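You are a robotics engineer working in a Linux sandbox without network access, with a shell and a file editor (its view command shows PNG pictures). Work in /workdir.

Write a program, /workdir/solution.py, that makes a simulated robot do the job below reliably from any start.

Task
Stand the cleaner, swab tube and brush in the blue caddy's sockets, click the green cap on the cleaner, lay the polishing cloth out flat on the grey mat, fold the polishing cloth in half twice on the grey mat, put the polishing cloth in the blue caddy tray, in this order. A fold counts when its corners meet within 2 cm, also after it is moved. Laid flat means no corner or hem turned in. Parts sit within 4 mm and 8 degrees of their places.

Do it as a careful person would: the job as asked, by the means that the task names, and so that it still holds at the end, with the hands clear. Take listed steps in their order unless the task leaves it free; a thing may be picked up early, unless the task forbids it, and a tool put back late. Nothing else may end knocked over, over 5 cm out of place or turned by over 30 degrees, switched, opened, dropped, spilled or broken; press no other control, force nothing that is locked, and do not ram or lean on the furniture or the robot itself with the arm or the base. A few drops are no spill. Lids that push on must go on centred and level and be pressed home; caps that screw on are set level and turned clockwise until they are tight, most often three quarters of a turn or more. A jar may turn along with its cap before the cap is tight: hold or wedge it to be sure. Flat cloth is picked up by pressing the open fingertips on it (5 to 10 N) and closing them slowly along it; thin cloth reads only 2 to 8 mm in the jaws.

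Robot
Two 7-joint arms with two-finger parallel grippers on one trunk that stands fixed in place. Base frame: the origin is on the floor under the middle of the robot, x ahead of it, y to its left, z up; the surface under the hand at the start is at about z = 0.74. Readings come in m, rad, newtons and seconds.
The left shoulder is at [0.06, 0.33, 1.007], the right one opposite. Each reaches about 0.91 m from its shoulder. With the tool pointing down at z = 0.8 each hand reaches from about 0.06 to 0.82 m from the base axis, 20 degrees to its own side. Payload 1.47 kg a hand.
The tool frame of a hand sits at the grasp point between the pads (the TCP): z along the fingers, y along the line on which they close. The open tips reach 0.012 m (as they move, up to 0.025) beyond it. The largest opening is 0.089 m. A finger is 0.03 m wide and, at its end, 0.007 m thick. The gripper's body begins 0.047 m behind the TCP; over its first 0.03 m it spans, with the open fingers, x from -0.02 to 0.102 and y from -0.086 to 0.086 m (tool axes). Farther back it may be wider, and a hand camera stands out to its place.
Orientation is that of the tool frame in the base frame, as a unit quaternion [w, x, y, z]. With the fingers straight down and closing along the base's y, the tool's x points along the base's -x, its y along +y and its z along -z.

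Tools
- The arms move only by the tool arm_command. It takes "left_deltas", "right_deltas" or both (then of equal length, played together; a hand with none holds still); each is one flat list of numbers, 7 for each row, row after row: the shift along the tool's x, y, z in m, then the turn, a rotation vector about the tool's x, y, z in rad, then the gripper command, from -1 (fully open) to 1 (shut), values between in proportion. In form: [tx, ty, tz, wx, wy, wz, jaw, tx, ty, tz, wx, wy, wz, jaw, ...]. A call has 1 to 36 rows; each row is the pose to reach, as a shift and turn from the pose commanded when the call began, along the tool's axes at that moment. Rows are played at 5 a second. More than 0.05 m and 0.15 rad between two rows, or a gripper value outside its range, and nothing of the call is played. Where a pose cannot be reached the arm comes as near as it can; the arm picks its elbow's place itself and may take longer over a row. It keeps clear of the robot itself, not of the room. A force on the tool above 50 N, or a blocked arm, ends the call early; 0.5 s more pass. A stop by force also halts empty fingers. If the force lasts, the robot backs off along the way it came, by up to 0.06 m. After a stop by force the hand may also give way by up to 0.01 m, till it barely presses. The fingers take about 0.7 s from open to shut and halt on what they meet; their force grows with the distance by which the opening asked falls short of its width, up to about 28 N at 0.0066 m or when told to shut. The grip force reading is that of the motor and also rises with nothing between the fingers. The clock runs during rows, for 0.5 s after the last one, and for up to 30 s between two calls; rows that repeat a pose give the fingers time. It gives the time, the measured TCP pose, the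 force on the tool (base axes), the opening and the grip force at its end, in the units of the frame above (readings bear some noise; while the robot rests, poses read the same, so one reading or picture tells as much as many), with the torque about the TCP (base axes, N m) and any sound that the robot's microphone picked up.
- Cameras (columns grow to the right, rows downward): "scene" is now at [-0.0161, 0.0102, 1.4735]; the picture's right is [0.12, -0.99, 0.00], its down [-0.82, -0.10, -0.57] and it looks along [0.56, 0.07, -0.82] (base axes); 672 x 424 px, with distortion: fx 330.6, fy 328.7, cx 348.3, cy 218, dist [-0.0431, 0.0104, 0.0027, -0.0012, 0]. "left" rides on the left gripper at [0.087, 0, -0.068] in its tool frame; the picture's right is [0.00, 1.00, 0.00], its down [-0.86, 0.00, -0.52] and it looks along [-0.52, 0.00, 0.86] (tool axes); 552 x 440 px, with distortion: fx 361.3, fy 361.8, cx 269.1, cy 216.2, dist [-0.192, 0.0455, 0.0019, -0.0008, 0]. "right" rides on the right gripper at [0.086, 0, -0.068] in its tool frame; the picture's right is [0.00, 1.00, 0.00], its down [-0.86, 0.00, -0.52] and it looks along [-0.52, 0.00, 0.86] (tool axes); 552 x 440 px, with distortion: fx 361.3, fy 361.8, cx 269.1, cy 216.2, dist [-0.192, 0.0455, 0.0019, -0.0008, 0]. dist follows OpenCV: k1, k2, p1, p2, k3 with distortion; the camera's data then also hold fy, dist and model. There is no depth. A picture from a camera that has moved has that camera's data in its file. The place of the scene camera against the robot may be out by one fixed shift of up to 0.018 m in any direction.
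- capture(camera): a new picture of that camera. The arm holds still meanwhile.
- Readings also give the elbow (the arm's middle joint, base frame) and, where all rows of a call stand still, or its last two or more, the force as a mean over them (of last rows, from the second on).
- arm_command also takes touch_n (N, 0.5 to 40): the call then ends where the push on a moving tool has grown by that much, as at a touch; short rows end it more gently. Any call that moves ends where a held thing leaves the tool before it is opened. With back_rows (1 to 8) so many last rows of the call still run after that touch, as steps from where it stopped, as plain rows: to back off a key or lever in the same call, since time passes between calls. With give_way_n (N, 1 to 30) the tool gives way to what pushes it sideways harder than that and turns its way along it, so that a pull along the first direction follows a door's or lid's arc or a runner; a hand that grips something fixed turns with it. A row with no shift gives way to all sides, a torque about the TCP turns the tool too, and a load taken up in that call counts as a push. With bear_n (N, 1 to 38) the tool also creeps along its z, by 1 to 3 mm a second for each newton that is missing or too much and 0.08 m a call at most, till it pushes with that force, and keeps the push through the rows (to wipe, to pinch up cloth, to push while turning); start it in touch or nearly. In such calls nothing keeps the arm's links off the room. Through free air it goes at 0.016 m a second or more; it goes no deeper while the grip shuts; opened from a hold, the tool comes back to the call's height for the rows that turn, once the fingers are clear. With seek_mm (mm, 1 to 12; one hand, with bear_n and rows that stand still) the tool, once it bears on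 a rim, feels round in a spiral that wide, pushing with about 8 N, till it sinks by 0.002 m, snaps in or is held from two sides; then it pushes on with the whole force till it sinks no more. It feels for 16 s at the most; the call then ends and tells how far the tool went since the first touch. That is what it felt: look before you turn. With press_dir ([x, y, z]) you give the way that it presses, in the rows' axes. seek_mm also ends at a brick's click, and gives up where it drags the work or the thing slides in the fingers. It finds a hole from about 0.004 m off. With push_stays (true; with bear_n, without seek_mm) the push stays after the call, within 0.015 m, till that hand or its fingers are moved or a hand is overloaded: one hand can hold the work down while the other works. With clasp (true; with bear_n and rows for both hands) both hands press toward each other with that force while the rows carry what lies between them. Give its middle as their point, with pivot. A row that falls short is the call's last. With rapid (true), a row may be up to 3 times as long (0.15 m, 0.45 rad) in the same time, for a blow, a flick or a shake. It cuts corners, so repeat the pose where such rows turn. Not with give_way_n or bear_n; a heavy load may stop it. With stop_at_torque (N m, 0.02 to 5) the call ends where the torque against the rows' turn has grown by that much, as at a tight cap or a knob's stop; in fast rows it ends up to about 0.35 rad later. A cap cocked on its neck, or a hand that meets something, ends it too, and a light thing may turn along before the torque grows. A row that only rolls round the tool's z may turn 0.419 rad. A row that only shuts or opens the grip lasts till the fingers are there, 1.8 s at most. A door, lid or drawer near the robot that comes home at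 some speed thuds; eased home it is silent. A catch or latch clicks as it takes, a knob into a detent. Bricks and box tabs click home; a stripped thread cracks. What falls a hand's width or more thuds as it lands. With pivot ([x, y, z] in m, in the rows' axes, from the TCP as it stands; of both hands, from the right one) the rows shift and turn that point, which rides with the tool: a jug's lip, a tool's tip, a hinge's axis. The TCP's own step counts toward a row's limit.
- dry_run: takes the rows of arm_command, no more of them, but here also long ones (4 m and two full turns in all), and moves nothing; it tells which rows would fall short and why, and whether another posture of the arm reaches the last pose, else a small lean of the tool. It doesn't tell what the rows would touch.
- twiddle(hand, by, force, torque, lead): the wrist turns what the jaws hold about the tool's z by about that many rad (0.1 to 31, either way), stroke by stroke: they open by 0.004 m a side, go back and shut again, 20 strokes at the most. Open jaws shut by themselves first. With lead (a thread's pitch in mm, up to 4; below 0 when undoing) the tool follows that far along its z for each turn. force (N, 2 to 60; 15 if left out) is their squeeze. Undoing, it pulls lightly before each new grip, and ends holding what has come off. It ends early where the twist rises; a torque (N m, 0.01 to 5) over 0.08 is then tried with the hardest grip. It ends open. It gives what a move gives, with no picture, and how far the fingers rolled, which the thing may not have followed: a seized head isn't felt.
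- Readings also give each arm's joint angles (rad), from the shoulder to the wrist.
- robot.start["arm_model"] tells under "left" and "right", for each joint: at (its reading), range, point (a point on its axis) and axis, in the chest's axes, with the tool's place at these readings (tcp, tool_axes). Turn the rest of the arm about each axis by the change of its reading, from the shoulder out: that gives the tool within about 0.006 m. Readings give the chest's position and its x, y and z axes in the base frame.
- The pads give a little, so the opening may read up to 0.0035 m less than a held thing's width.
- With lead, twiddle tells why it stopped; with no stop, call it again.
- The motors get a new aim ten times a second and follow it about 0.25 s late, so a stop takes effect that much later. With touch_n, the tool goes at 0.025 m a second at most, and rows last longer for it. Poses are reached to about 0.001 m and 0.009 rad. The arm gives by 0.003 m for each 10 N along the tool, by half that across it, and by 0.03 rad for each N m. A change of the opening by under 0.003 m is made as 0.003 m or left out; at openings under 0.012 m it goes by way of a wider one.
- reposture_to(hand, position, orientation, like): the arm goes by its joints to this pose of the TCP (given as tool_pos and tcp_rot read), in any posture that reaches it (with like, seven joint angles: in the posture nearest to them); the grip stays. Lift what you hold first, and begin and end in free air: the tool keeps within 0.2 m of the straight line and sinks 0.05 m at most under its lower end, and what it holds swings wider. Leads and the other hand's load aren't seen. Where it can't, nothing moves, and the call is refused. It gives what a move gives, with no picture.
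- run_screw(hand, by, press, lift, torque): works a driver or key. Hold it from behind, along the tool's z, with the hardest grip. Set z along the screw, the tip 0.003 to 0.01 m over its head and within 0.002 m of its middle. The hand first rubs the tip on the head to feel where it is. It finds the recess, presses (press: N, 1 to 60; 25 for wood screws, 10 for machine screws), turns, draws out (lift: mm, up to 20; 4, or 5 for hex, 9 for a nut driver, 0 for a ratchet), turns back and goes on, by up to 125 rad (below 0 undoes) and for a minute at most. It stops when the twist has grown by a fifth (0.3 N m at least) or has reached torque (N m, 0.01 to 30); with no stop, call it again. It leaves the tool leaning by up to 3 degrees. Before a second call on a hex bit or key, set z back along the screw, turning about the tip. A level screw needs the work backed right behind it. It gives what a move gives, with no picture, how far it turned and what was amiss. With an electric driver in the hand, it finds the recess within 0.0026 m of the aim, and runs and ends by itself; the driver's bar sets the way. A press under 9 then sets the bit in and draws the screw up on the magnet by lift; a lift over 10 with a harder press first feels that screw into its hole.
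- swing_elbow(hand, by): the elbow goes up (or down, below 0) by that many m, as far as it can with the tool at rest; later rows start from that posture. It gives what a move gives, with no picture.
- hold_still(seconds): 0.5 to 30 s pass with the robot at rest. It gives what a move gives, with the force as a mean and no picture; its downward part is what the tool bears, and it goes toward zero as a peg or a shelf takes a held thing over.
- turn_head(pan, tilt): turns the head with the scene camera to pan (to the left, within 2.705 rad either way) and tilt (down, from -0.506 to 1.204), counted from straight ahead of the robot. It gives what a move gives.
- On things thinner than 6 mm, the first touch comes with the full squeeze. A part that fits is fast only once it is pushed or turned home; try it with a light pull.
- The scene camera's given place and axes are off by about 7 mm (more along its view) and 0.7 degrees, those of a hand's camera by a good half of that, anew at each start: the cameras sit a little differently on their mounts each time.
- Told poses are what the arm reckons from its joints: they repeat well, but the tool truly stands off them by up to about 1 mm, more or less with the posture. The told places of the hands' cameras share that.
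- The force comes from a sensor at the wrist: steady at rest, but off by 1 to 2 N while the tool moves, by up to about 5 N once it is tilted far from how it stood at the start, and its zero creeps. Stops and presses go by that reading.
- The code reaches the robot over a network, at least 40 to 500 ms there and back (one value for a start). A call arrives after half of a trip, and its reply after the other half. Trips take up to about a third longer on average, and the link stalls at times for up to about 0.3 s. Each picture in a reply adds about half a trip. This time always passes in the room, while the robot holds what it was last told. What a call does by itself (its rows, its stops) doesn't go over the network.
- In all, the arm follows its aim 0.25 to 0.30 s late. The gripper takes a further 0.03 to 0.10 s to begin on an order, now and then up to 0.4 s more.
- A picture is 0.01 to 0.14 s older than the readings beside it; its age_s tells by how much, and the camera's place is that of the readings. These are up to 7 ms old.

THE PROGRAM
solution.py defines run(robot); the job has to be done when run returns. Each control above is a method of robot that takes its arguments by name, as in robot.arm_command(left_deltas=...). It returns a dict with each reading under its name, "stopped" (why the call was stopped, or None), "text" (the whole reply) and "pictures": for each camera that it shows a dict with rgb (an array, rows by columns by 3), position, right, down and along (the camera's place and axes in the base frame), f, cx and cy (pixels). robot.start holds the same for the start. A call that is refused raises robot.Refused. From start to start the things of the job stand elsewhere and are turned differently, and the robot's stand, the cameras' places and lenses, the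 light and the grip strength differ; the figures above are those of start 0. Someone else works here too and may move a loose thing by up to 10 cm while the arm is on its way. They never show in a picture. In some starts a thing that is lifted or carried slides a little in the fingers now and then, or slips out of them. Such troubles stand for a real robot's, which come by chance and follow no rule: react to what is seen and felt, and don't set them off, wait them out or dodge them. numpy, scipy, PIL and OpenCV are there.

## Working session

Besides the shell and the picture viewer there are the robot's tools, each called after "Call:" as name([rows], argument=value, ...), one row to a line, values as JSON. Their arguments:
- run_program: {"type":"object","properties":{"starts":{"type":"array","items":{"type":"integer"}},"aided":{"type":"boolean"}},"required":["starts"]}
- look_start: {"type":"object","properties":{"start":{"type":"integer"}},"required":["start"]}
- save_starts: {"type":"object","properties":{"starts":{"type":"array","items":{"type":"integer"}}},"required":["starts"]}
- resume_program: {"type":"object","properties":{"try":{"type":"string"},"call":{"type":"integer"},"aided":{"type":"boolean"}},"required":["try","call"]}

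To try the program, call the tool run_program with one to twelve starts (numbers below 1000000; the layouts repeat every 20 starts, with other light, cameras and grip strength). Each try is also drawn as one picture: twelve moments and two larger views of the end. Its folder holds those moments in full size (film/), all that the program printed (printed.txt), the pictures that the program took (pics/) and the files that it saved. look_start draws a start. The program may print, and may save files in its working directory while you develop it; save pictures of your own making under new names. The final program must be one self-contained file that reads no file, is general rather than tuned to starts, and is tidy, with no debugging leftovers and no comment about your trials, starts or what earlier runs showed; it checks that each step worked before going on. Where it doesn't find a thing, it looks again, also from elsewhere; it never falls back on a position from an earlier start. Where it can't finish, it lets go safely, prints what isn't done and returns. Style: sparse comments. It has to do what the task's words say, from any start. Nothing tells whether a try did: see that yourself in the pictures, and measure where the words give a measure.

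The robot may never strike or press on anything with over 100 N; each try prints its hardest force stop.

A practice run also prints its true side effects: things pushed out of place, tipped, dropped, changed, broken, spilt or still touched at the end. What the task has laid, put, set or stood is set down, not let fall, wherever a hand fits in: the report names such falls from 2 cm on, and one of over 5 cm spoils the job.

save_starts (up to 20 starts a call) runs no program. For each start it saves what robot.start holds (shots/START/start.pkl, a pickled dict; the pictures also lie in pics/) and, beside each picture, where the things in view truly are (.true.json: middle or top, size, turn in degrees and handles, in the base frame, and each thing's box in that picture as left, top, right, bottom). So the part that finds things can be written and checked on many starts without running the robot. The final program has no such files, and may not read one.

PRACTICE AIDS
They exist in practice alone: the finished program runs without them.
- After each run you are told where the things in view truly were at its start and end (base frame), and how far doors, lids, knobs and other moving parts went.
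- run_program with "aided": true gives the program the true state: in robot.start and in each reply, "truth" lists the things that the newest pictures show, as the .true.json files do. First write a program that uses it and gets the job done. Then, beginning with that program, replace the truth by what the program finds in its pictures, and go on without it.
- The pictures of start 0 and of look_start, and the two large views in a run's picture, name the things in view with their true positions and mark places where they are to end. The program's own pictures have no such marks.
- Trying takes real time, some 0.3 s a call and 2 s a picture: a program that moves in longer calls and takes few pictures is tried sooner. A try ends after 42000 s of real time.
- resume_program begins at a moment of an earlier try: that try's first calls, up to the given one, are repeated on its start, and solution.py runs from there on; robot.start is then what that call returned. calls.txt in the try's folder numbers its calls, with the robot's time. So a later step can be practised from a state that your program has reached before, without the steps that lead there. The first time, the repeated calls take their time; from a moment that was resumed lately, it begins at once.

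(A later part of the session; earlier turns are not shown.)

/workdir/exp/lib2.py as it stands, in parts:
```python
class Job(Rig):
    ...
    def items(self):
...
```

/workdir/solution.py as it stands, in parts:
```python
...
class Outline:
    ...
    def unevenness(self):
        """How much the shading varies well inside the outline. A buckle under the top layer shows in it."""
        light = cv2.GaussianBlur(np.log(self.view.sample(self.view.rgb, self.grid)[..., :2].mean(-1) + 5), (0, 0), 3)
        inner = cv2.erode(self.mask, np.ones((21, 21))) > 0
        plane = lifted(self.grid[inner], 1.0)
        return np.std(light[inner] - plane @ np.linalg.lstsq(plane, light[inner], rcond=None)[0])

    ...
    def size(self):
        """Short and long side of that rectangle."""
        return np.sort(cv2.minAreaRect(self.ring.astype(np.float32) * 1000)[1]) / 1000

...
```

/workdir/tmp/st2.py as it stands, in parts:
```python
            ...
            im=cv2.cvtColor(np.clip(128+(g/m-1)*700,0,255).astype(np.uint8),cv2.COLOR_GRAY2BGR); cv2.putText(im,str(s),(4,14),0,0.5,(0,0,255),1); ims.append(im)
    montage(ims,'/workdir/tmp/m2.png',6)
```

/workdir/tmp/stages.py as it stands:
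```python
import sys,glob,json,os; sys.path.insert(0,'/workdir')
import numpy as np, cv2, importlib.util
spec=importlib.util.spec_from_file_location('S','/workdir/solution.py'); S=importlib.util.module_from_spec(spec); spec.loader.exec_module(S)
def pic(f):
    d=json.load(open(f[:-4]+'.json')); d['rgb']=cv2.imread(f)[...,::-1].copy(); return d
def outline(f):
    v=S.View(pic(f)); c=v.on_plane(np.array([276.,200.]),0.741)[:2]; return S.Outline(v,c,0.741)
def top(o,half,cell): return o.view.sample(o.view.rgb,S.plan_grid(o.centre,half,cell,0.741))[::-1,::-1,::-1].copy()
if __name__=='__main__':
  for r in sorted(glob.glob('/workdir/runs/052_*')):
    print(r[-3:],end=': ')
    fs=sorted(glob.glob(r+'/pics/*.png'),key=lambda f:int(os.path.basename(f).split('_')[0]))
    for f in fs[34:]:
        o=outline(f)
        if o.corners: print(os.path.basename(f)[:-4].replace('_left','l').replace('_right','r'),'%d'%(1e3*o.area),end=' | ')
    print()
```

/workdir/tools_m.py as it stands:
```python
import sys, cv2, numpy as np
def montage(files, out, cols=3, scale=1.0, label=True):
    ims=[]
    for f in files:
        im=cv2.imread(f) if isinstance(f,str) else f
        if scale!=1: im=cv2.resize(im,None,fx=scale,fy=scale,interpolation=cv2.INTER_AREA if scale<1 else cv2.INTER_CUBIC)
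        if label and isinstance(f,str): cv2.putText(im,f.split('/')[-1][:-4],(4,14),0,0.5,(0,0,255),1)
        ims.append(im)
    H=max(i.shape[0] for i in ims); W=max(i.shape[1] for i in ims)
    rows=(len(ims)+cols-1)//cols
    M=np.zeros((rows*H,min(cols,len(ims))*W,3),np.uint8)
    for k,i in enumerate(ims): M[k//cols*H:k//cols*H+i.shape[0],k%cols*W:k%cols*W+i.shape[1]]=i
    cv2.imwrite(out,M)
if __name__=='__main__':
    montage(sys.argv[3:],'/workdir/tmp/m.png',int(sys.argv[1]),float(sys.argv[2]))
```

Call:
run_program(starts=[232,233,234,235,236,237,238,239,240,241,242,243], aided=false)

```text
start 232: the program ran to its end; ended at 2320 s after 522 calls; force stops 0; side effects: none; picture: runs/053_start232/film.png
truly, at the start (base frame, m): screen cleaner middle [0.412, -0.252, 0.791], turned -108.0 degrees; swab tube middle [0.41, -0.394, 0.779], turned -85.0 degrees; dust brush middle [0.439, -0.466, 0.79], turned -92.0 degrees; cleaner cap middle [0.419, -0.32, 0.754], turned -71.0 degrees; polishing cloth middle [0.569, 0.145, 0.756], its own corners [[0.523, 0.128, 0.741], [0.561, 0.062, 0.753], [0.688, 0.193, 0.741], [0.523, 0.198, 0.741]], 28% lying open; grey mat top [0.57, -0.06, 0.74], turned -90.0 degrees; blue caddy tray top [0.575, -0.365, 0.744], turned -90.0 degrees; cleaning caddy middle [0.603, -0.365, 0.756], turned -90.0 degrees; bench supply middle [0.596, -0.63, 0.81], turned -90.0 degrees; dead battery middle [0.466, 0.338, 0.742], turned -90.0 degrees; red test lead middle [0.43, -0.666, 0.743]; smartphone cover middle [0.485, 0.42, 0.744], turned -90.0 degrees; black test lead middle [0.325, -0.666, 0.743]; coil plate middle [0.605, 0.42, 0.743], turned -90.0 degrees
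truly, at the end (base frame, m): screen cleaner middle [0.704, -0.299, 0.795], turned 173.0 degrees; swab tube middle [0.704, -0.368, 0.783], turned -79.0 degrees; dust brush middle [0.704, -0.431, 0.794], turned -94.0 degrees; cleaner cap middle [0.704, -0.299, 0.837], turned -74.0 degrees; polishing cloth middle [0.577, -0.359, 0.748], its own corners [[0.645, -0.285, 0.747], [0.646, -0.289, 0.749], [0.65, -0.293, 0.745], [0.644, -0.286, 0.745]], 27% lying open; grey mat top [0.57, -0.06, 0.74], turned -90.0 degrees; blue caddy tray top [0.576, -0.365, 0.744], turned -90.0 degrees; dead battery middle [0.466, 0.338, 0.742], turned -90.0 degrees; smartphone cover middle [0.485, 0.42, 0.744], turned -90.0 degrees; bench supply middle [0.596, -0.63, 0.81], turned -90.0 degrees; black test lead middle [0.325, -0.666, 0.743]; red test lead middle [0.43, -0.666, 0.743]; cleaning caddy middle [0.604, -0.365, 0.756], turned -90.0 degrees; coil plate middle [0.605, 0.42, 0.743], turned -90.0 degrees; connector bracket middle [0.675, 0.42, 0.742], turned -90.0 degrees

start 233: the program ran to its end; ended at 873 s after 256 calls; force stops 0; side effects: none; picture: runs/053_start233/film.png
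truly, at the start (base frame, m): screen cleaner middle [0.357, -0.076, 0.791], turned -83.0 degrees; swab tube middle [0.359, -0.183, 0.779], turned -101.0 degrees; dust brush middle [0.357, -0.243, 0.79], turned -53.0 degrees; cleaner cap middle [0.387, -0.132, 0.754], turned -86.0 degrees; polishing cloth middle [0.511, 0.389, 0.757], its own corners [[0.469, 0.345, 0.741], [0.538, 0.306, 0.756], [0.598, 0.487, 0.741], [0.444, 0.405, 0.755]], 30% lying open; grey mat top [0.52, 0.14, 0.74], turned -90.0 degrees; blue caddy tray top [0.525, -0.165, 0.744], turned -90.0 degrees; cleaning caddy middle [0.553, -0.165, 0.756], turned -90.0 degrees; bench supply middle [0.546, -0.43, 0.81], turned -90.0 degrees; dead battery middle [0.416, 0.538, 0.742], turned -90.0 degrees; red test lead middle [0.38, -0.466, 0.743]
truly, at the end (base frame, m): screen cleaner middle [0.653, -0.1, 0.795], turned 163.0 degrees; swab tube middle [0.653, -0.169, 0.783], turned 74.0 degrees; dust brush middle [0.653, -0.231, 0.794], turned -50.0 degrees; cleaner cap middle [0.653, -0.1, 0.837], turned -84.0 degrees; polishing cloth middle [0.527, -0.162, 0.748], its own corners [[0.598, -0.088, 0.748], [0.598, -0.092, 0.75], [0.597, -0.096, 0.745], [0.595, -0.09, 0.746]], 26% lying open; grey mat top [0.52, 0.14, 0.74], turned -90.0 degrees; blue caddy tray top [0.525, -0.165, 0.744], turned -90.0 degrees; dead battery middle [0.416, 0.538, 0.742], turned -90.0 degrees; smartphone cover middle [0.435, 0.62, 0.744], turned -90.0 degrees; bench supply middle [0.546, -0.43, 0.81], turned -90.0 degrees; cleaning caddy middle [0.553, -0.165, 0.756], turned -90.0 degrees; coil plate middle [0.555, 0.62, 0.743], turned -90.0 degrees; red test lead middle [0.38, -0.466, 0.743]; black test lead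 middle [0.275, -0.466, 0.743]; connector bracket middle [0.625, 0.62, 0.742], turned -90.0 degrees; new battery middle [0.426, 0.875, 0.754], turned -90.0 degrees

start 234: the program ran to its end; ended at 897 s after 254 calls; force stops 0; side effects: none; picture: runs/053_start234/film.png
truly, at the start (base frame, m): screen cleaner middle [0.404, -0.188, 0.791], turned 57.0 degrees; swab tube middle [0.403, -0.3, 0.779], turned 142.0 degrees; dust brush middle [0.419, -0.243, 0.79], turned -64.0 degrees; cleaner cap middle [0.38, -0.392, 0.754], turned -8.0 degrees; polishing cloth middle [0.618, 0.264, 0.757], its own corners [[0.553, 0.256, 0.741], [0.587, 0.181, 0.747], [0.701, 0.295, 0.741], [0.577, 0.323, 0.741]], 25% lying open; grey mat top [0.57, 0.04, 0.74], turned -90.0 degrees; blue caddy tray top [0.575, -0.265, 0.744], turned -90.0 degrees; cleaning caddy middle [0.603, -0.265, 0.756], turned -90.0 degrees; bench supply middle [0.596, -0.53, 0.81], turned -90.0 degrees
truly, at the end (base frame, m): screen cleaner middle [0.703, -0.198, 0.795], turned -46.0 degrees; swab tube middle [0.703, -0.267, 0.783], turned 133.0 degrees; dust brush middle [0.704, -0.33, 0.794], turned -63.0 degrees; cleaner cap middle [0.703, -0.198, 0.837], turned -5.0 degrees; polishing cloth middle [0.575, -0.261, 0.748], its own corners [[0.643, -0.188, 0.746], [0.645, -0.188, 0.748], [0.648, -0.189, 0.749], [0.645, -0.194, 0.745]], 26% lying open; grey mat top [0.57, 0.04, 0.74], turned -90.0 degrees; blue caddy tray top [0.575, -0.264, 0.744], turned -90.0 degrees; dead battery middle [0.466, 0.438, 0.742], turned -90.0 degrees; smartphone cover middle [0.485, 0.52, 0.744], turned -90.0 degrees; bench supply middle [0.596, -0.53, 0.81], turned -90.0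 degrees; black test lead middle [0.325, -0.566, 0.743]; red test lead middle [0.43, -0.566, 0.743]; cleaning caddy middle [0.603, -0.265, 0.756], turned -90.0 degrees; coil plate middle [0.605, 0.52, 0.743], turned -90.0 degrees; connector bracket middle [0.675, 0.52, 0.742], turned -90.0 degrees

start 235: the program ran to its end; ended at 756 s after 233 calls; force stops 0; side effects: none; picture: runs/053_start235/film.png
truly, at the start (base frame, m): screen cleaner middle [0.279, -0.139, 0.791], turned 64.0 degrees; swab tube middle [0.313, -0.321, 0.779], turned 31.0 degrees; dust brush middle [0.317, -0.41, 0.79], turned -94.0 degrees; cleaner cap middle [0.31, -0.244, 0.754], turned -110.0 degrees; polishing cloth middle [0.517, 0.23, 0.758], its own corners [[0.455, 0.215, 0.741], [0.514, 0.146, 0.741], [0.585, 0.293, 0.741], [0.453, 0.268, 0.744]], 26% lying open; grey mat top [0.47, -0.01, 0.74], turned -90.0 degrees; blue caddy tray top [0.475, -0.315, 0.744], turned -90.0 degrees; cleaning caddy middle [0.503, -0.315, 0.756], turned -90.0 degrees; bench supply middle [0.495, -0.58, 0.81], turned -90.0 degrees; dead battery middle [0.367, 0.388, 0.742], turned -90.0 degrees; red test lead middle [0.33, -0.617, 0.743]; smartphone cover middle [0.385, 0.47, 0.744], turned -90.0 degrees; coil plate middle [0.505, 0.47, 0.743], turned -90.0 degrees
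truly, at the end (base frame, m): screen cleaner middle [0.6, -0.24, 0.795], turned 64.0 degrees; swab tube middle [0.602, -0.309, 0.783], turned 54.0 degrees; dust brush middle [0.604, -0.371, 0.794], turned -92.0 degrees; cleaner cap middle [0.6, -0.24, 0.837], turned 108.0 degrees; polishing cloth middle [0.474, -0.309, 0.748], its own corners [[0.547, -0.244, 0.746], [0.545, -0.243, 0.752], [0.545, -0.237, 0.749], [0.546, -0.238, 0.747]], 26% lying open; grey mat top [0.47, -0.01, 0.74], turned -90.0 degrees; blue caddy tray top [0.474, -0.31, 0.744], turned -88.0 degrees; dead battery middle [0.367, 0.388, 0.742], turned -90.0 degrees; smartphone cover middle [0.385, 0.47, 0.744], turned -90.0 degrees; bench supply middle [0.495, -0.58, 0.81], turned -90.0 degrees; cleaning caddy middle [0.502, -0.309, 0.756], turned -88.0 degrees; coil plate middle [0.505, 0.47, 0.743], turned -90.0 degrees; connector bracket middle [0.575, 0.47, 0.742], turned -90.0 degrees; red test lead middle [0.33, -0.617, 0.743]; black test lead middle [0.225, -0.616, 0.743]; bench meter middle [0.5, -0.75, 0.79], turned -90.0 degrees

start 236: the program ran to its end; ended at 702 s after 212 calls; force stops 0; side effects: none; picture: runs/053_start236/film.png
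truly, at the start (base frame, m): screen cleaner middle [0.325, -0.229, 0.791], turned -148.0 degrees; swab tube middle [0.385, -0.298, 0.779], turned -95.0 degrees; dust brush middle [0.368, -0.363, 0.79], turned -102.0 degrees; cleaner cap middle [0.32, -0.323, 0.754], turned -164.0 degrees; polishing cloth middle [0.554, 0.275, 0.757], its own corners [[0.496, 0.247, 0.741], [0.53, 0.179, 0.749], [0.642, 0.332, 0.741], [0.504, 0.343, 0.765]], 32% lying open; grey mat top [0.52, 0.04, 0.74], turned -90.0 degrees; blue caddy tray top [0.525, -0.265, 0.744], turned -90.0 degrees; bench supply middle [0.545, -0.53, 0.81], turned -90.0 degrees; cleaning caddy middle [0.553, -0.265, 0.756], turned -90.0 degrees; red test lead middle [0.38, -0.567, 0.743]; bench meter middle [0.55, -0.7, 0.79], turned -90.0 degrees; dead battery middle [0.417, 0.438, 0.742], turned -90.0 degrees
truly, at the end (base frame, m): screen cleaner middle [0.652, -0.19, 0.795], turned -148.0 degrees; swab tube middle [0.653, -0.259, 0.783], turned 124.0 degrees; dust brush middle [0.653, -0.322, 0.794], turned -146.0 degrees; cleaner cap middle [0.652, -0.19, 0.838], turned -145.0 degrees; polishing cloth middle [0.524, -0.248, 0.748], its own corners [[0.596, -0.176, 0.748], [0.596, -0.183, 0.75], [0.593, -0.183, 0.745], [0.593, -0.177, 0.747]], 26% lying open; grey mat top [0.52, 0.04, 0.74], turned -90.0 degrees; blue caddy tray top [0.525, -0.257, 0.744], turned -90.0 degrees; dead battery middle [0.417, 0.438, 0.742], turned -90.0 degrees; smartphone cover middle [0.435, 0.52, 0.744], turned -90.0 degrees; bench supply middle [0.545, -0.53, 0.81], turned -90.0 degrees; cleaning caddy middle [0.553, -0.257, 0.756], turned -90.0 degrees; coil plate middle [0.555, 0.52, 0.743], turned -90.0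 degrees; red test lead middle [0.38, -0.567, 0.743]; black test lead middle [0.275, -0.566, 0.743]; connector bracket middle [0.625, 0.52, 0.742], turned -90.0 degrees; new battery middle [0.427, 0.775, 0.754], turned -90.0 degrees

start 237: the program ran to its end; ended at 720 s after 232 calls; force stops 0; side effects: none; picture: runs/053_start237/film.png
truly, at the start (base frame, m): screen cleaner middle [0.342, -0.255, 0.791], turned -141.0 degrees; swab tube middle [0.389, -0.398, 0.779], turned 104.0 degrees; dust brush middle [0.336, -0.435, 0.79], turned -92.0 degrees; cleaner cap middle [0.344, -0.329, 0.754], turned -74.0 degrees; polishing cloth middle [0.574, 0.15, 0.758], its own corners [[0.52, 0.123, 0.741], [0.585, 0.059, 0.752], [0.663, 0.223, 0.741], [0.529, 0.188, 0.743]], 26% lying open; grey mat top [0.52, -0.06, 0.74], turned -90.0 degrees; blue caddy tray top [0.525, -0.365, 0.744], turned -90.0 degrees; cleaning caddy middle [0.553, -0.365, 0.756], turned -90.0 degrees; bench supply middle [0.546, -0.63, 0.81], turned -90.0 degrees; red test lead middle [0.38, -0.666, 0.743]; black test lead middle [0.275, -0.666, 0.743]; dead battery middle [0.416, 0.338, 0.742], turned -90.0 degrees
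truly, at the end (base frame, m): screen cleaner middle [0.653, -0.298, 0.795], turned 152.0 degrees; swab tube middle [0.654, -0.367, 0.783], turned 123.0 degrees; dust brush middle [0.654, -0.43, 0.794], turned -93.0 degrees; cleaner cap middle [0.653, -0.298, 0.837], turned -115.0 degrees; polishing cloth middle [0.528, -0.36, 0.748], its own corners [[0.599, -0.288, 0.748], [0.599, -0.293, 0.75], [0.599, -0.294, 0.745], [0.596, -0.288, 0.746]], 27% lying open; grey mat top [0.52, -0.06, 0.74], turned -90.0 degrees; blue caddy tray top [0.525, -0.364, 0.744], turned -90.0 degrees; dead battery middle [0.416, 0.338, 0.742], turned -90.0 degrees; smartphone cover middle [0.435, 0.42, 0.744], turned -90.0 degrees; bench supply middle [0.546, -0.63, 0.81], turned -90.0 degrees; cleaning caddy middle [0.553, -0.364, 0.756], turned -90.0 degrees; coil plate middle [0.555, 0.42, 0.743], turned -90.0 degrees; red test lead middle [0.38, -0.666, 0.743]; black test lead middle [0.275, -0.666, 0.743]; connector bracket middle [0.625, 0.42, 0.742], turned -90.0 degrees; new battery middle [0.426, 0.675, 0.754], turned -90.0 degrees

start 238: the program ran to its end; ended at 3288 s after 782 calls; force stops 0; side effects: none; picture: runs/053_start238/film.png
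truly, at the start (base frame, m): screen cleaner middle [0.438, -0.236, 0.791], turned 112.0 degrees; swab tube middle [0.461, -0.131, 0.779], turned 27.0 degrees; dust brush middle [0.444, -0.293, 0.79], turned -79.0 degrees; cleaner cap middle [0.457, -0.349, 0.754], turned -131.0 degrees; polishing cloth middle [0.703, 0.346, 0.756], its own corners [[0.658, 0.314, 0.741], [0.714, 0.262, 0.747], [0.808, 0.425, 0.741], [0.655, 0.374, 0.741]], 27% lying open; grey mat top [0.62, 0.09, 0.74], turned -90.0 degrees; blue caddy tray top [0.625, -0.215, 0.744], turned -90.0 degrees; cleaning caddy middle [0.653, -0.215, 0.756], turned -90.0 degrees
truly, at the end (base frame, m): screen cleaner middle [0.743, -0.152, 0.795], turned 9.0 degrees; swab tube middle [0.743, -0.221, 0.783], turned 33.0 degrees; dust brush middle [0.744, -0.285, 0.794], turned 100.0 degrees; cleaner cap middle [0.743, -0.152, 0.838], turned -136.0 degrees; polishing cloth middle [0.616, -0.217, 0.748], its own corners [[0.692, -0.155, 0.745], [0.683, -0.143, 0.745], [0.685, -0.143, 0.746], [0.684, -0.148, 0.749]], 26% lying open; grey mat top [0.62, 0.09, 0.74], turned -90.0 degrees; blue caddy tray top [0.616, -0.22, 0.744], turned -89.0 degrees; dead battery middle [0.516, 0.488, 0.742], turned -90.0 degrees; smartphone cover middle [0.535, 0.57, 0.744], turned -90.0 degrees; black test lead middle [0.375, -0.516, 0.743]; red test lead middle [0.48, -0.516, 0.743]; bench supply middle [0.646, -0.48, 0.81], turned -90.0 degrees; cleaning caddy middle [0.644, -0.219, 0.756], turned -89.0 degrees; coil plate middle [0.655, 0.57, 0.743], turned -90.0 degrees

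start 239: the program ran to its end; ended at 747 s after 239 calls; force stops 0; side effects: none; picture: runs/053_start239/film.png
truly, at the start (base frame, m): screen cleaner middle [0.417, -0.118, 0.791], turned 22.0 degrees; swab tube middle [0.368, 0.069, 0.779], turned -60.0 degrees; dust brush middle [0.444, -0.301, 0.79], turned -62.0 degrees; cleaner cap middle [0.359, -0.153, 0.754], turned -97.0 degrees; polishing cloth middle [0.552, 0.301, 0.756], its own corners [[0.516, 0.27, 0.741], [0.572, 0.22, 0.753], [0.654, 0.388, 0.741], [0.495, 0.334, 0.741]], 25% lying open; grey mat top [0.57, 0.09, 0.74], turned -90.0 degrees; blue caddy tray top [0.575, -0.215, 0.744], turned -90.0 degrees; cleaning caddy middle [0.603, -0.215, 0.756], turned -90.0 degrees; bench supply middle [0.595, -0.48, 0.81], turned -90.0 degrees
truly, at the end (base frame, m): screen cleaner middle [0.703, -0.15, 0.795], turned 10.0 degrees; swab tube middle [0.703, -0.219, 0.783], turned -76.0 degrees; dust brush middle [0.703, -0.281, 0.794], turned -65.0 degrees; cleaner cap middle [0.703, -0.15, 0.838], turned -112.0 degrees; polishing cloth middle [0.576, -0.21, 0.748], its own corners [[0.645, -0.138, 0.755], [0.641, -0.135, 0.75], [0.642, -0.135, 0.748], [0.645, -0.14, 0.745]], 26% lying open; grey mat top [0.57, 0.09, 0.74], turned -90.0 degrees; blue caddy tray top [0.575, -0.215, 0.744], turned -90.0 degrees; dead battery middle [0.467, 0.488, 0.742], turned -90.0 degrees; smartphone cover middle [0.485, 0.57, 0.744], turned -90.0 degrees; bench supply middle [0.595, -0.48, 0.81], turned -90.0 degrees; red test lead middle [0.43, -0.517, 0.743]; black test lead middle [0.325, -0.516, 0.743]; cleaning caddy middle [0.603, -0.215, 0.756], turned -90.0 degrees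; coil plate middle [0.605, 0.57, 0.743], turned -90.0 degrees; connector bracket middle [0.675, 0.57, 0.742], turned -90.0 degrees

start 240: the program ran to its end; ended at 729 s after 242 calls; force stops 0; side effects: none; picture: runs/053_start240/film.png
truly, at the start (base frame, m): screen cleaner middle [0.37, -0.151, 0.791], turned -142.0 degrees; swab tube middle [0.369, -0.209, 0.779], turned -95.0 degrees; dust brush middle [0.379, -0.258, 0.79], turned -109.0 degrees; cleaner cap middle [0.378, -0.349, 0.754], turned -97.0 degrees; polishing cloth middle [0.536, 0.263, 0.756], its own corners [[0.495, 0.224, 0.741], [0.555, 0.179, 0.755], [0.592, 0.328, 0.743], [0.468, 0.287, 0.741]], 27% lying open; grey mat top [0.52, 0.04, 0.74], turned -90.0 degrees; blue caddy tray top [0.525, -0.265, 0.744], turned -90.0 degrees; cleaning caddy middle [0.553, -0.265, 0.756], turned -90.0 degrees; dead battery middle [0.416, 0.438, 0.742], turned -90.0 degrees; coil plate middle [0.555, 0.52, 0.743], turned -90.0 degrees; connector bracket middle [0.625, 0.52, 0.742], turned -90.0 degrees; smartphone cover middle [0.435, 0.52, 0.744], turned -90.0 degrees; bench supply middle [0.546, -0.53, 0.81], turned -90.0 degrees
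truly, at the end (base frame, m): screen cleaner middle [0.653, -0.197, 0.795], turned 136.0 degrees; swab tube middle [0.653, -0.266, 0.783], turned 79.0 degrees; dust brush middle [0.653, -0.329, 0.794], turned -131.0 degrees; cleaner cap middle [0.653, -0.197, 0.837], turned -109.0 degrees; polishing cloth middle [0.526, -0.26, 0.748], its own corners [[0.597, -0.19, 0.754], [0.594, -0.187, 0.753], [0.592, -0.188, 0.748], [0.593, -0.192, 0.745]], 26% lying open; grey mat top [0.52, 0.04, 0.74], turned -90.0 degrees; blue caddy tray top [0.525, -0.263, 0.744], turned -90.0 degrees; dead battery middle [0.416, 0.438, 0.742], turned -90.0 degrees; smartphone cover middle [0.435, 0.52, 0.744], turned -90.0 degrees; bench supply middle [0.546, -0.53, 0.81], turned -90.0 degrees; cleaning caddy middle [0.553, -0.263, 0.756], turned -90.0 degrees; coil plate middle [0.555, 0.52, 0.743], turned -90.0 degrees; red test lead middle [0.38, -0.566, 0.743]; black test lead middle [0.275, -0.566, 0.743]; connector bracket middle [0.625, 0.52, 0.742], turned -90.0 degrees; new battery middle [0.426, 0.775, 0.754], turned -90.0 degrees

start 241: the program ran to its end; ended at 720 s after 228 calls; force stops 0; side effects: none; picture: runs/053_start241/film.png
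truly, at the start (base frame, m): screen cleaner middle [0.389, -0.086, 0.791], turned -120.0 degrees; swab tube middle [0.371, -0.373, 0.779], turned -76.0 degrees; dust brush middle [0.379, -0.426, 0.79], turned -94.0 degrees; cleaner cap middle [0.375, -0.236, 0.754], turned -48.0 degrees; polishing cloth middle [0.466, 0.209, 0.756], its own corners [[0.438, 0.166, 0.741], [0.502, 0.13, 0.755], [0.538, 0.319, 0.741], [0.4, 0.211, 0.743]], 27% lying open; grey mat top [0.52, -0.01, 0.74], turned -90.0 degrees; blue caddy tray top [0.525, -0.315, 0.744], turned -90.0 degrees; cleaning caddy middle [0.553, -0.315, 0.756], turned -90.0 degrees; bench supply middle [0.546, -0.58, 0.81], turned -90.0 degrees; red test lead middle [0.38, -0.616, 0.743]; black test lead middle [0.275, -0.616, 0.743]; dead battery middle [0.416, 0.388, 0.742], turned -90.0 degrees
truly, at the end (base frame, m): screen cleaner middle [0.652, -0.248, 0.795], turned -123.0 degrees; swab tube middle [0.652, -0.316, 0.783], turned 94.0 degrees; dust brush middle [0.653, -0.379, 0.794], turned -93.0 degrees; cleaner cap middle [0.652, -0.247, 0.838], turned -175.0 degrees; polishing cloth middle [0.524, -0.311, 0.748], its own corners [[0.596, -0.239, 0.748], [0.596, -0.242, 0.758], [0.597, -0.245, 0.745], [0.592, -0.239, 0.746]], 25% lying open; grey mat top [0.52, -0.01, 0.74], turned -90.0 degrees; blue caddy tray top [0.525, -0.314, 0.744], turned -90.0 degrees; dead battery middle [0.416, 0.388, 0.742], turned -90.0 degrees; smartphone cover middle [0.435, 0.47, 0.744], turned -90.0 degrees; bench supply middle [0.546, -0.58, 0.81], turned -90.0 degrees; cleaning caddy middle [0.553, -0.314, 0.756], turned -90.0 degrees; coil plate middle [0.555, 0.47, 0.743], turned -90.0 degrees; red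 test lead middle [0.38, -0.616, 0.743]; black test lead middle [0.275, -0.616, 0.743]; connector bracket middle [0.625, 0.47, 0.742], turned -90.0 degrees; new battery middle [0.426, 0.725, 0.754], turned -90.0 degrees

start 242: the program ran to its end; ended at 1093 s after 342 calls; force stops 0; side effects: none; picture: runs/053_start242/film.png
truly, at the start (base frame, m): screen cleaner middle [0.334, -0.077, 0.791], turned -174.0 degrees; swab tube middle [0.319, 0.025, 0.779], turned 59.0 degrees; dust brush middle [0.353, -0.272, 0.79], turned -119.0 degrees; cleaner cap middle [0.386, -0.149, 0.754], turned 160.0 degrees; polishing cloth middle [0.481, 0.357, 0.756], its own corners [[0.452, 0.328, 0.741], [0.505, 0.28, 0.752], [0.574, 0.447, 0.741], [0.433, 0.388, 0.741]], 25% lying open; grey mat top [0.52, 0.14, 0.74], turned -90.0 degrees; blue caddy tray top [0.525, -0.165, 0.744], turned -90.0 degrees; cleaning caddy middle [0.553, -0.165, 0.756], turned -90.0 degrees; bench supply middle [0.546, -0.43, 0.81], turned -90.0 degrees; red test lead middle [0.38, -0.466, 0.743]
truly, at the end (base frame, m): screen cleaner middle [0.651, -0.098, 0.795], turned -161.0 degrees; swab tube middle [0.651, -0.166, 0.783], turned 41.0 degrees; dust brush middle [0.651, -0.23, 0.794], turned -119.0 degrees; cleaner cap middle [0.651, -0.098, 0.837], turned 159.0 degrees; polishing cloth middle [0.521, -0.162, 0.748], its own corners [[0.59, -0.088, 0.747], [0.585, -0.085, 0.75], [0.587, -0.089, 0.756], [0.59, -0.093, 0.745]], 26% lying open; grey mat top [0.52, 0.14, 0.74], turned -90.0 degrees; blue caddy tray top [0.523, -0.163, 0.744], turned -90.0 degrees; dead battery middle [0.416, 0.538, 0.742], turned -90.0 degrees; smartphone cover middle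 [0.435, 0.62, 0.744], turned -90.0 degrees; bench supply middle [0.546, -0.43, 0.81], turned -90.0 degrees; cleaning caddy middle [0.551, -0.163, 0.756], turned -90.0 degrees; coil plate middle [0.555, 0.62, 0.743], turned -90.0 degrees; red test lead middle [0.38, -0.466, 0.743]; black test lead middle [0.275, -0.466, 0.743]; connector bracket middle [0.625, 0.62, 0.742], turned -90.0 degrees; new battery middle [0.426, 0.875, 0.754], turned -90.0 degrees

start 243: the program ran to its end; ended at 915 s after 285 calls; force stops 0; side effects: none; picture: runs/053_start243/film.png
truly, at the start (base frame, m): screen cleaner middle [0.314, -0.329, 0.791], turned 24.0 degrees; swab tube middle [0.33, -0.442, 0.779], turned 94.0 degrees; dust brush middle [0.327, -0.396, 0.79], turned -88.0 degrees; cleaner cap middle [0.274, -0.435, 0.754], turned 124.0 degrees; polishing cloth middle [0.501, 0.233, 0.756], its own corners [[0.453, 0.215, 0.741], [0.491, 0.149, 0.754], [0.616, 0.292, 0.741], [0.463, 0.289, 0.741]], 26% lying open; grey mat top [0.47, -0.01, 0.74], turned -90.0 degrees; blue caddy tray top [0.475, -0.315, 0.744], turned -90.0 degrees; bench supply middle [0.495, -0.58, 0.81], turned -90.0 degrees; cleaning caddy middle [0.503, -0.315, 0.756], turned -90.0 degrees; red test lead middle [0.33, -0.617, 0.743]; dead battery middle [0.367, 0.388, 0.742], turned -90.0 degrees
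truly, at the end (base frame, m): screen cleaner middle [0.603, -0.249, 0.795], turned -58.0 degrees; swab tube middle [0.604, -0.318, 0.783], turned 60.0 degrees; dust brush middle [0.604, -0.381, 0.794], turned -61.0 degrees; cleaner cap middle [0.603, -0.249, 0.838], turned 146.0 degrees; polishing cloth middle [0.474, -0.311, 0.748], its own corners [[0.538, -0.234, 0.746], [0.541, -0.239, 0.745], [0.531, -0.239, 0.763], [0.535, -0.233, 0.748]], 26% lying open; grey mat top [0.47, -0.01, 0.74], turned -90.0 degrees; blue caddy tray top [0.476, -0.315, 0.744], turned -90.0 degrees; dead battery middle [0.367, 0.388, 0.742], turned -90.0 degrees; smartphone cover middle [0.385, 0.47, 0.744], turned -90.0 degrees; bench supply middle [0.495, -0.58, 0.81], turned -90.0 degrees; cleaning caddy middle [0.504, -0.315, 0.756], turned -90.0 degrees; coil plate middle [0.505, 0.47, 0.743], turned -90.0 degrees; connector bracket middle [0.575, 0.47, 0.742], turned -90.0 degrees; red test lead middle [0.33, -0.617, 0.743]; black test lead middle [0.225, -0.616, 0.743]; bench meter middle [0.5, -0.75, 0.79], turned -90.0 degrees
```

```bash
cd /workdir; cmp solution.py tmp/final_053.py; python - <<'P'
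import numpy as np
E={232:[[0.645,-0.285,0.747],[0.646,-0.289,0.749],[0.65,-0.293,0.745],[0.644,-0.286,0.745]],
233:[[0.598,-0.088,0.748],[0.598,-0.092,0.75],[0.597,-0.096,0.745],[0.595,-0.09,0.746]],
234:[[0.643,-0.188,0.746],[0.645,-0.188,0.748],[0.648,-0.189,0.749],[0.645,-0.194,0.745]],
235:[[0.547,-0.244,0.746],[0.545,-0.243,0.752],[0.545,-0.237,0.749],[0.546,-0.238,0.747]],
236:[[0.596,-0.176,0.748],[0.596,-0.183,0.75],[0.593,-0.183,0.745],[0.593,-0.177,0.747]],
237:[[0.599,-0.288,0.748],[0.599,-0.293,0.75],[0.599,-0.294,0.745],[0.596,-0.288,0.746]],
238:[[0.692,-0.155,0.745],[0.683,-0.143,0.745],[0.685,-0.143,0.746],[0.684,-0.148,0.749]],
239:[[0.645,-0.138,0.755],[0.641,-0.135,0.75],[0.642,-0.135,0.748],[0.645,-0.14,0.745]],
240:[[0.597,-0.19,0.754],[0.594,-0.187,0.753],[0.592,-0.188,0.748],[0.593,-0.192,0.745]],
241:[[0.596,-0.239,0.748],[0.596,-0.242,0.758],[0.597,-0.245,0.745],[0.592,-0.239,0.746]],
242:[[0.59,-0.088,0.747],[0.585,-0.085,0.75],[0.587,-0.089,0.756],[0.59,-0.093,0.745]],
243:[[0.538,-0.234,0.746],[0.541,-0.239,0.745],[0.531,-0.239,0.763],[0.535,-0.233,0.748]]}
for k,C in E.items():
    C=np.array(C); D=C[:,None]-C; print(k, round(1000*np.linalg.norm(D,axis=-1).max(),1), round(1000*np.linalg.norm(D[...,:2],axis=-1).max(),1))
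P
for s in runs/053_*; do echo $s "$(head -3 $s/printed.txt)"; done; cd tmp; cat > st5.py <<'P'
from stages import *
from tools_m import montage
flat=[];half=[];quart=[];tray=[]
for r in sorted(glob.glob('/workdir/runs/053_*')):
    fs=sorted(glob.glob(r+'/pics/*.png'),key=lambda f:int(os.path.basename(f).split('_')[0]))[34:]
    L=[(os.path.basename(f)[:-4].replace('_left','l').replace('_right','r'),outline(f)) for f in fs]; L=[x for x in L if x[1].corners]
    print(r[-3:],' '.join('%s:%d'%(n,1e3*o.area)+('(u%d)'%(1000*o.unevenness()) if 0.02<o.area<0.0245 and o.size()[1]<0.17 else '') for n,o in L))
    k=max(i for i,(n,o) in enumerate(L) if o.area>0.078)
    q=next(i for i in range(k,len(L)) if L[i][1].area<0.026)
    for out,i,h in ((flat,k-1,.2),(half,k+1,.2),(quart,q,.2),(tray,-1,.17)):
        im=top(L[i][1],h,h/133)[:267,:267].copy(); cv2.putText(im,r[-3:]+'/'+L[i][0],(4,14),0,0.5,(0,0,255),1); out.append(im)
montage(flat+half,'/workdir/tmp/m.png',6); montage(quart+tray,'/workdir/tmp/m2.png',6)
P
python st5.py
```

```text
232 9.6 9.4
233 8.6 8.1
234 7.1 6.3
235 7.9 7.3
236 8.2 7.6
237 7.1 6.7
238 15.0 15.0
239 10.2 6.4
240 10.0 5.4
241 13.4 7.8
242 12.1 9.4
243 20.6 10.0
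runs/053_start232 
runs/053_start233 
runs/053_start234 
runs/053_start235 
runs/053_start236 
runs/053_start237 
runs/053_start238 
runs/053_start239 
runs/053_start240 
runs/053_start241 
runs/053_start242 
runs/053_start243 
232 146r:30 158l:52 170l:73 177l:87 179l:87 195l:87 197l:87 209l:45 220l:37 243l:22(u16) 245r:21(u13) 253r:21(u17) 261l:26 269r:24 280l:36 287r:31 298l:52 309l:72 316l:75 322l:75 333l:88 338l:89 352l:89 354l:88 364l:44 375l:39 397l:23(u21) 404r:32 415l:39 417l:38 427l:73 434l:87 447l:88 449l:88 459l:43 461l:43 472l:72 478l:88 491l:88 493l:88 504l:44 506l:44 516l:74 522l:88 536l:88 538l:88 548l:44 555l:40 576l:23(u16) 578r:22(u15) 586r:21(u19)
233 142l:25 150r:33 162l:29 171r:34 185l:70 194l:78 201l:79 203l:79 209l:82 218l:82 229l:73 236l:85 251l:87 253l:87 264l:44 271l:39 293l:22(u15) 295r:21(u11) 304r:21(u19)
234 150r:27 162l:28 170r:43 184l:48 196l:67 203l:80 205l:79 212l:81 214l:81 226l:72 232l:86 248l:87 250l:86 261l:44 268l:39 290l:22(u12) 293r:22(u21) 301r:23(u23)
235 147r:24 162l:67 174l:70 181l:77 188l:78 199l:73 208l:86 224l:87 226l:87 237l:44 245l:39 267l:22(u17) 269r:22(u14) 278r:22(u16)
236 142l:26 151r:26 163l:45 175l:71 182l:84 199l:85 201l:86 212l:43 220l:38 242l:22(u15) 245r:22(u16) 253r:22(u22)
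237 141l:23 152r:29 164l:36 172r:33 187l:72 194l:86 200l:87 206l:88 221l:88 223l:88 234l:45 242l:40 265l:22(u9) 267r:21(u8) 275r:21(u13)
238 148l:23 150l:23 159r:38 172l:59 187l:61 195r:30 206l:43 214r:24 225l:42 233r:36 244l:39 252r:27 263l:75 270l:83 279l:86 285l:85 299l:85 302l:86 312l:45 314l:45 325l:45 333r:31 344l:48 351r:33 362l:60 372l:72 379l:85 393l:85 395l:87 405l:43 407l:43 418l:45 425r:37 436l:53 446l:71 453l:85 455l:85 461l:85 472l:74 478l:85 484l:86 498l:87 500l:87 513l:43 515l:43 525l:49 536l:79 542l:78 544l:80 546l:80 557l:71 563l:87 576l:87 578l:88 588l:44 590l:44 601l:73 607l:85 613l:85 615l:85 624l:86 630l:87 645l:87 647l:87 657l:44 664l:39 685l:22(u29) 694r:15 697l:16 699l:17 706r:38 717l:49 727l:68 733l:84 742l:86 755l:86 757l:87 768l:45 770l:45 781l:78 787l:86 792l:85 805l:86 807l:87 817l:44 824l:39 844l:22(u21) 847r:23(u18) 855r:23(u18)
239 153l:22 163r:27 177l:44 185r:42 197l:53 208l:72 215l:85 231l:86 233l:86 244l:43 252l:39 274l:22(u18) 277r:23(u14) 285r:22(u20)
240 145r:22 158l:38 168l:31 170l:31 178r:39 190l:59 202l:73 209l:84 211l:88 219l:89 234l:90 236l:90 247l:45 255l:41 277l:23(u24) 279r:22(u19) 288r:22(u26)
241 144l:22 153r:40 166l:67 175l:66 183l:72 185l:73 197l:69 204l:83 219l:84 221l:83 232l:42 240l:38 262l:22(u15) 265r:22(u13) 273r:22(u15)
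242 146r:34 159l:46 167r:26 179l:45 191l:52 202l:61 217l:57 225r:23 240l:47 251l:60 262l:56 270r:26 281l:39 288r:24 299l:70 306l:73 312l:74 323l:70 330l:84 344l:85 346l:84 356l:43 364l:39 385l:22(u22) 387r:22(u17) 396r:22(u20)
243 142l:22 151r:27 163l:34 171r:31 185l:47 193r:32 205l:36 219l:42 227r:41 238l:60 251l:73 260l:87 267l:88 282l:88 284l:88 295l:45 302l:40 324l:22(u17) 326r:22(u15) 335r:22(u21)
```

View /workdir/tmp/m.png

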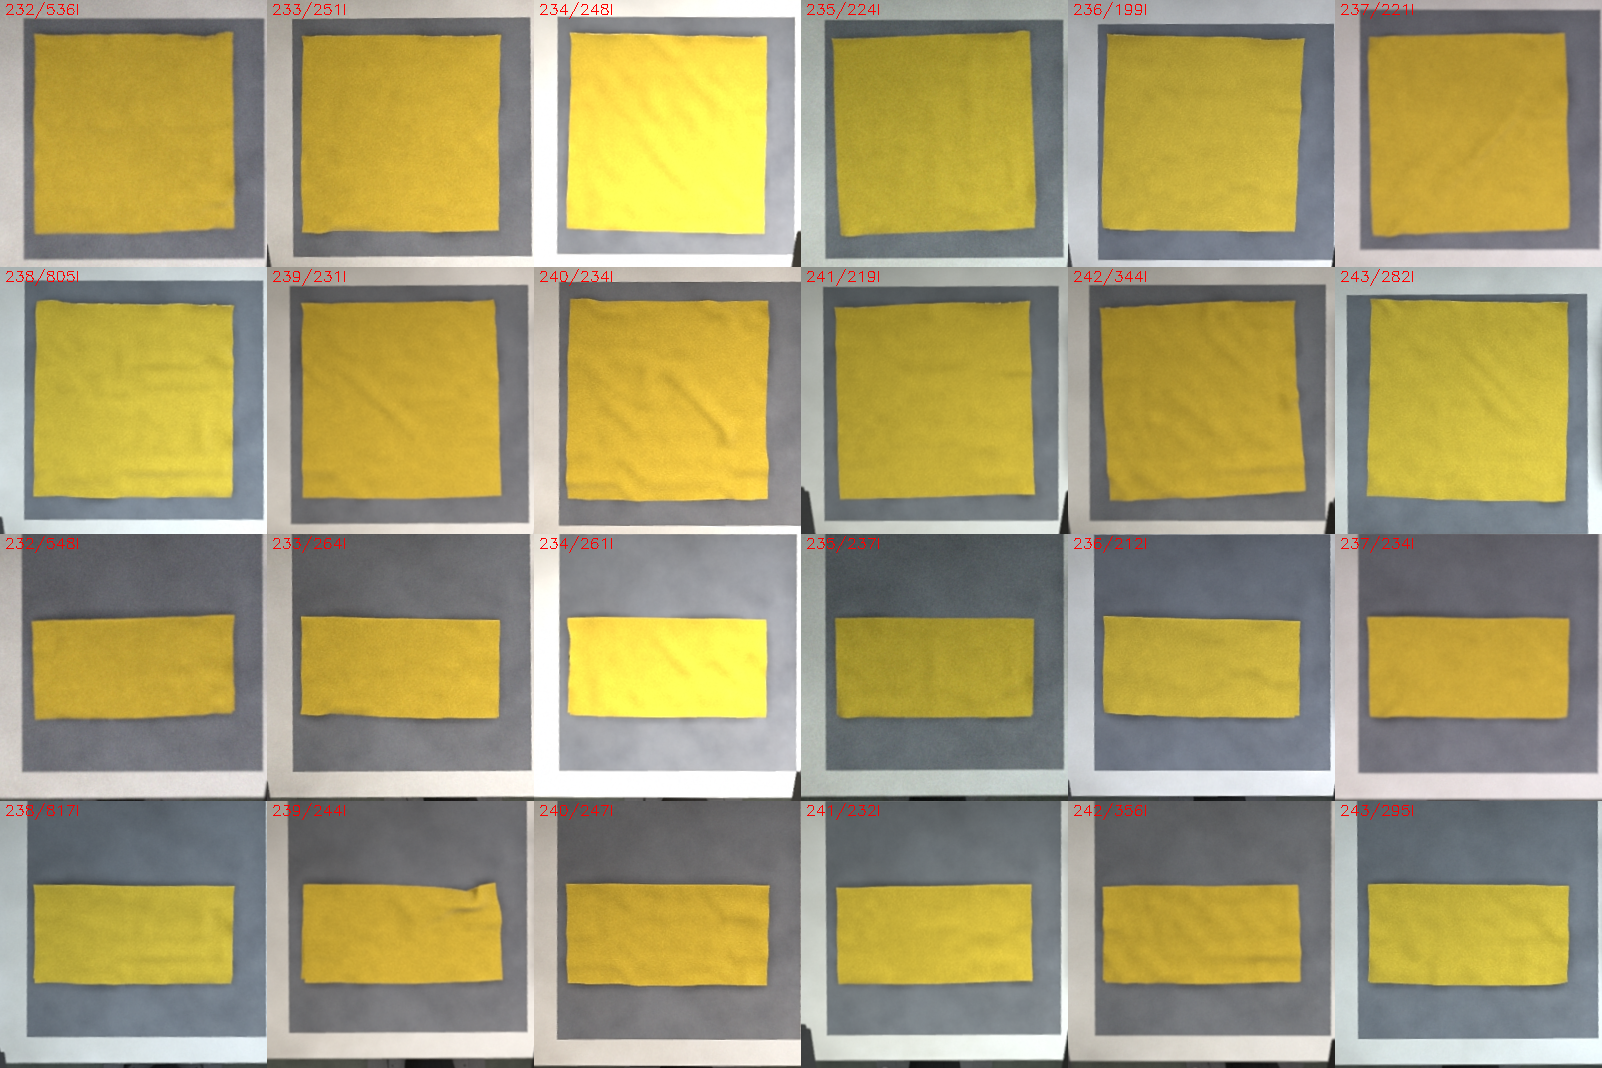

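View /workdir/tmp/m2.png

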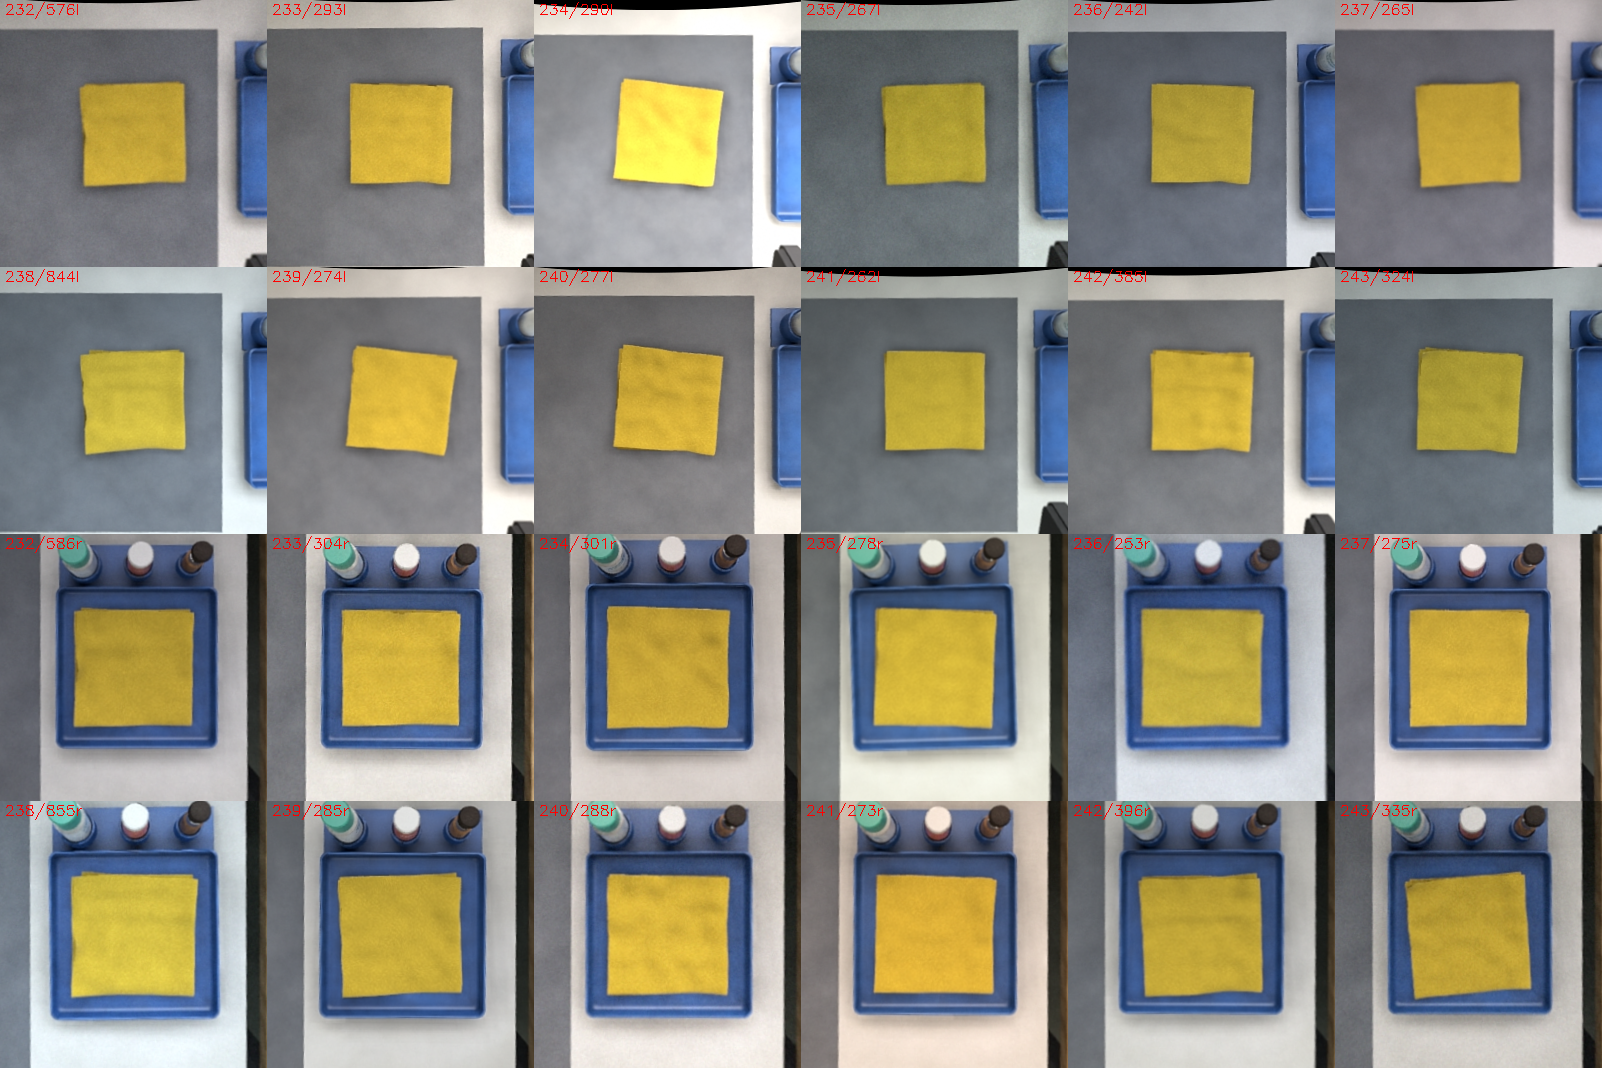

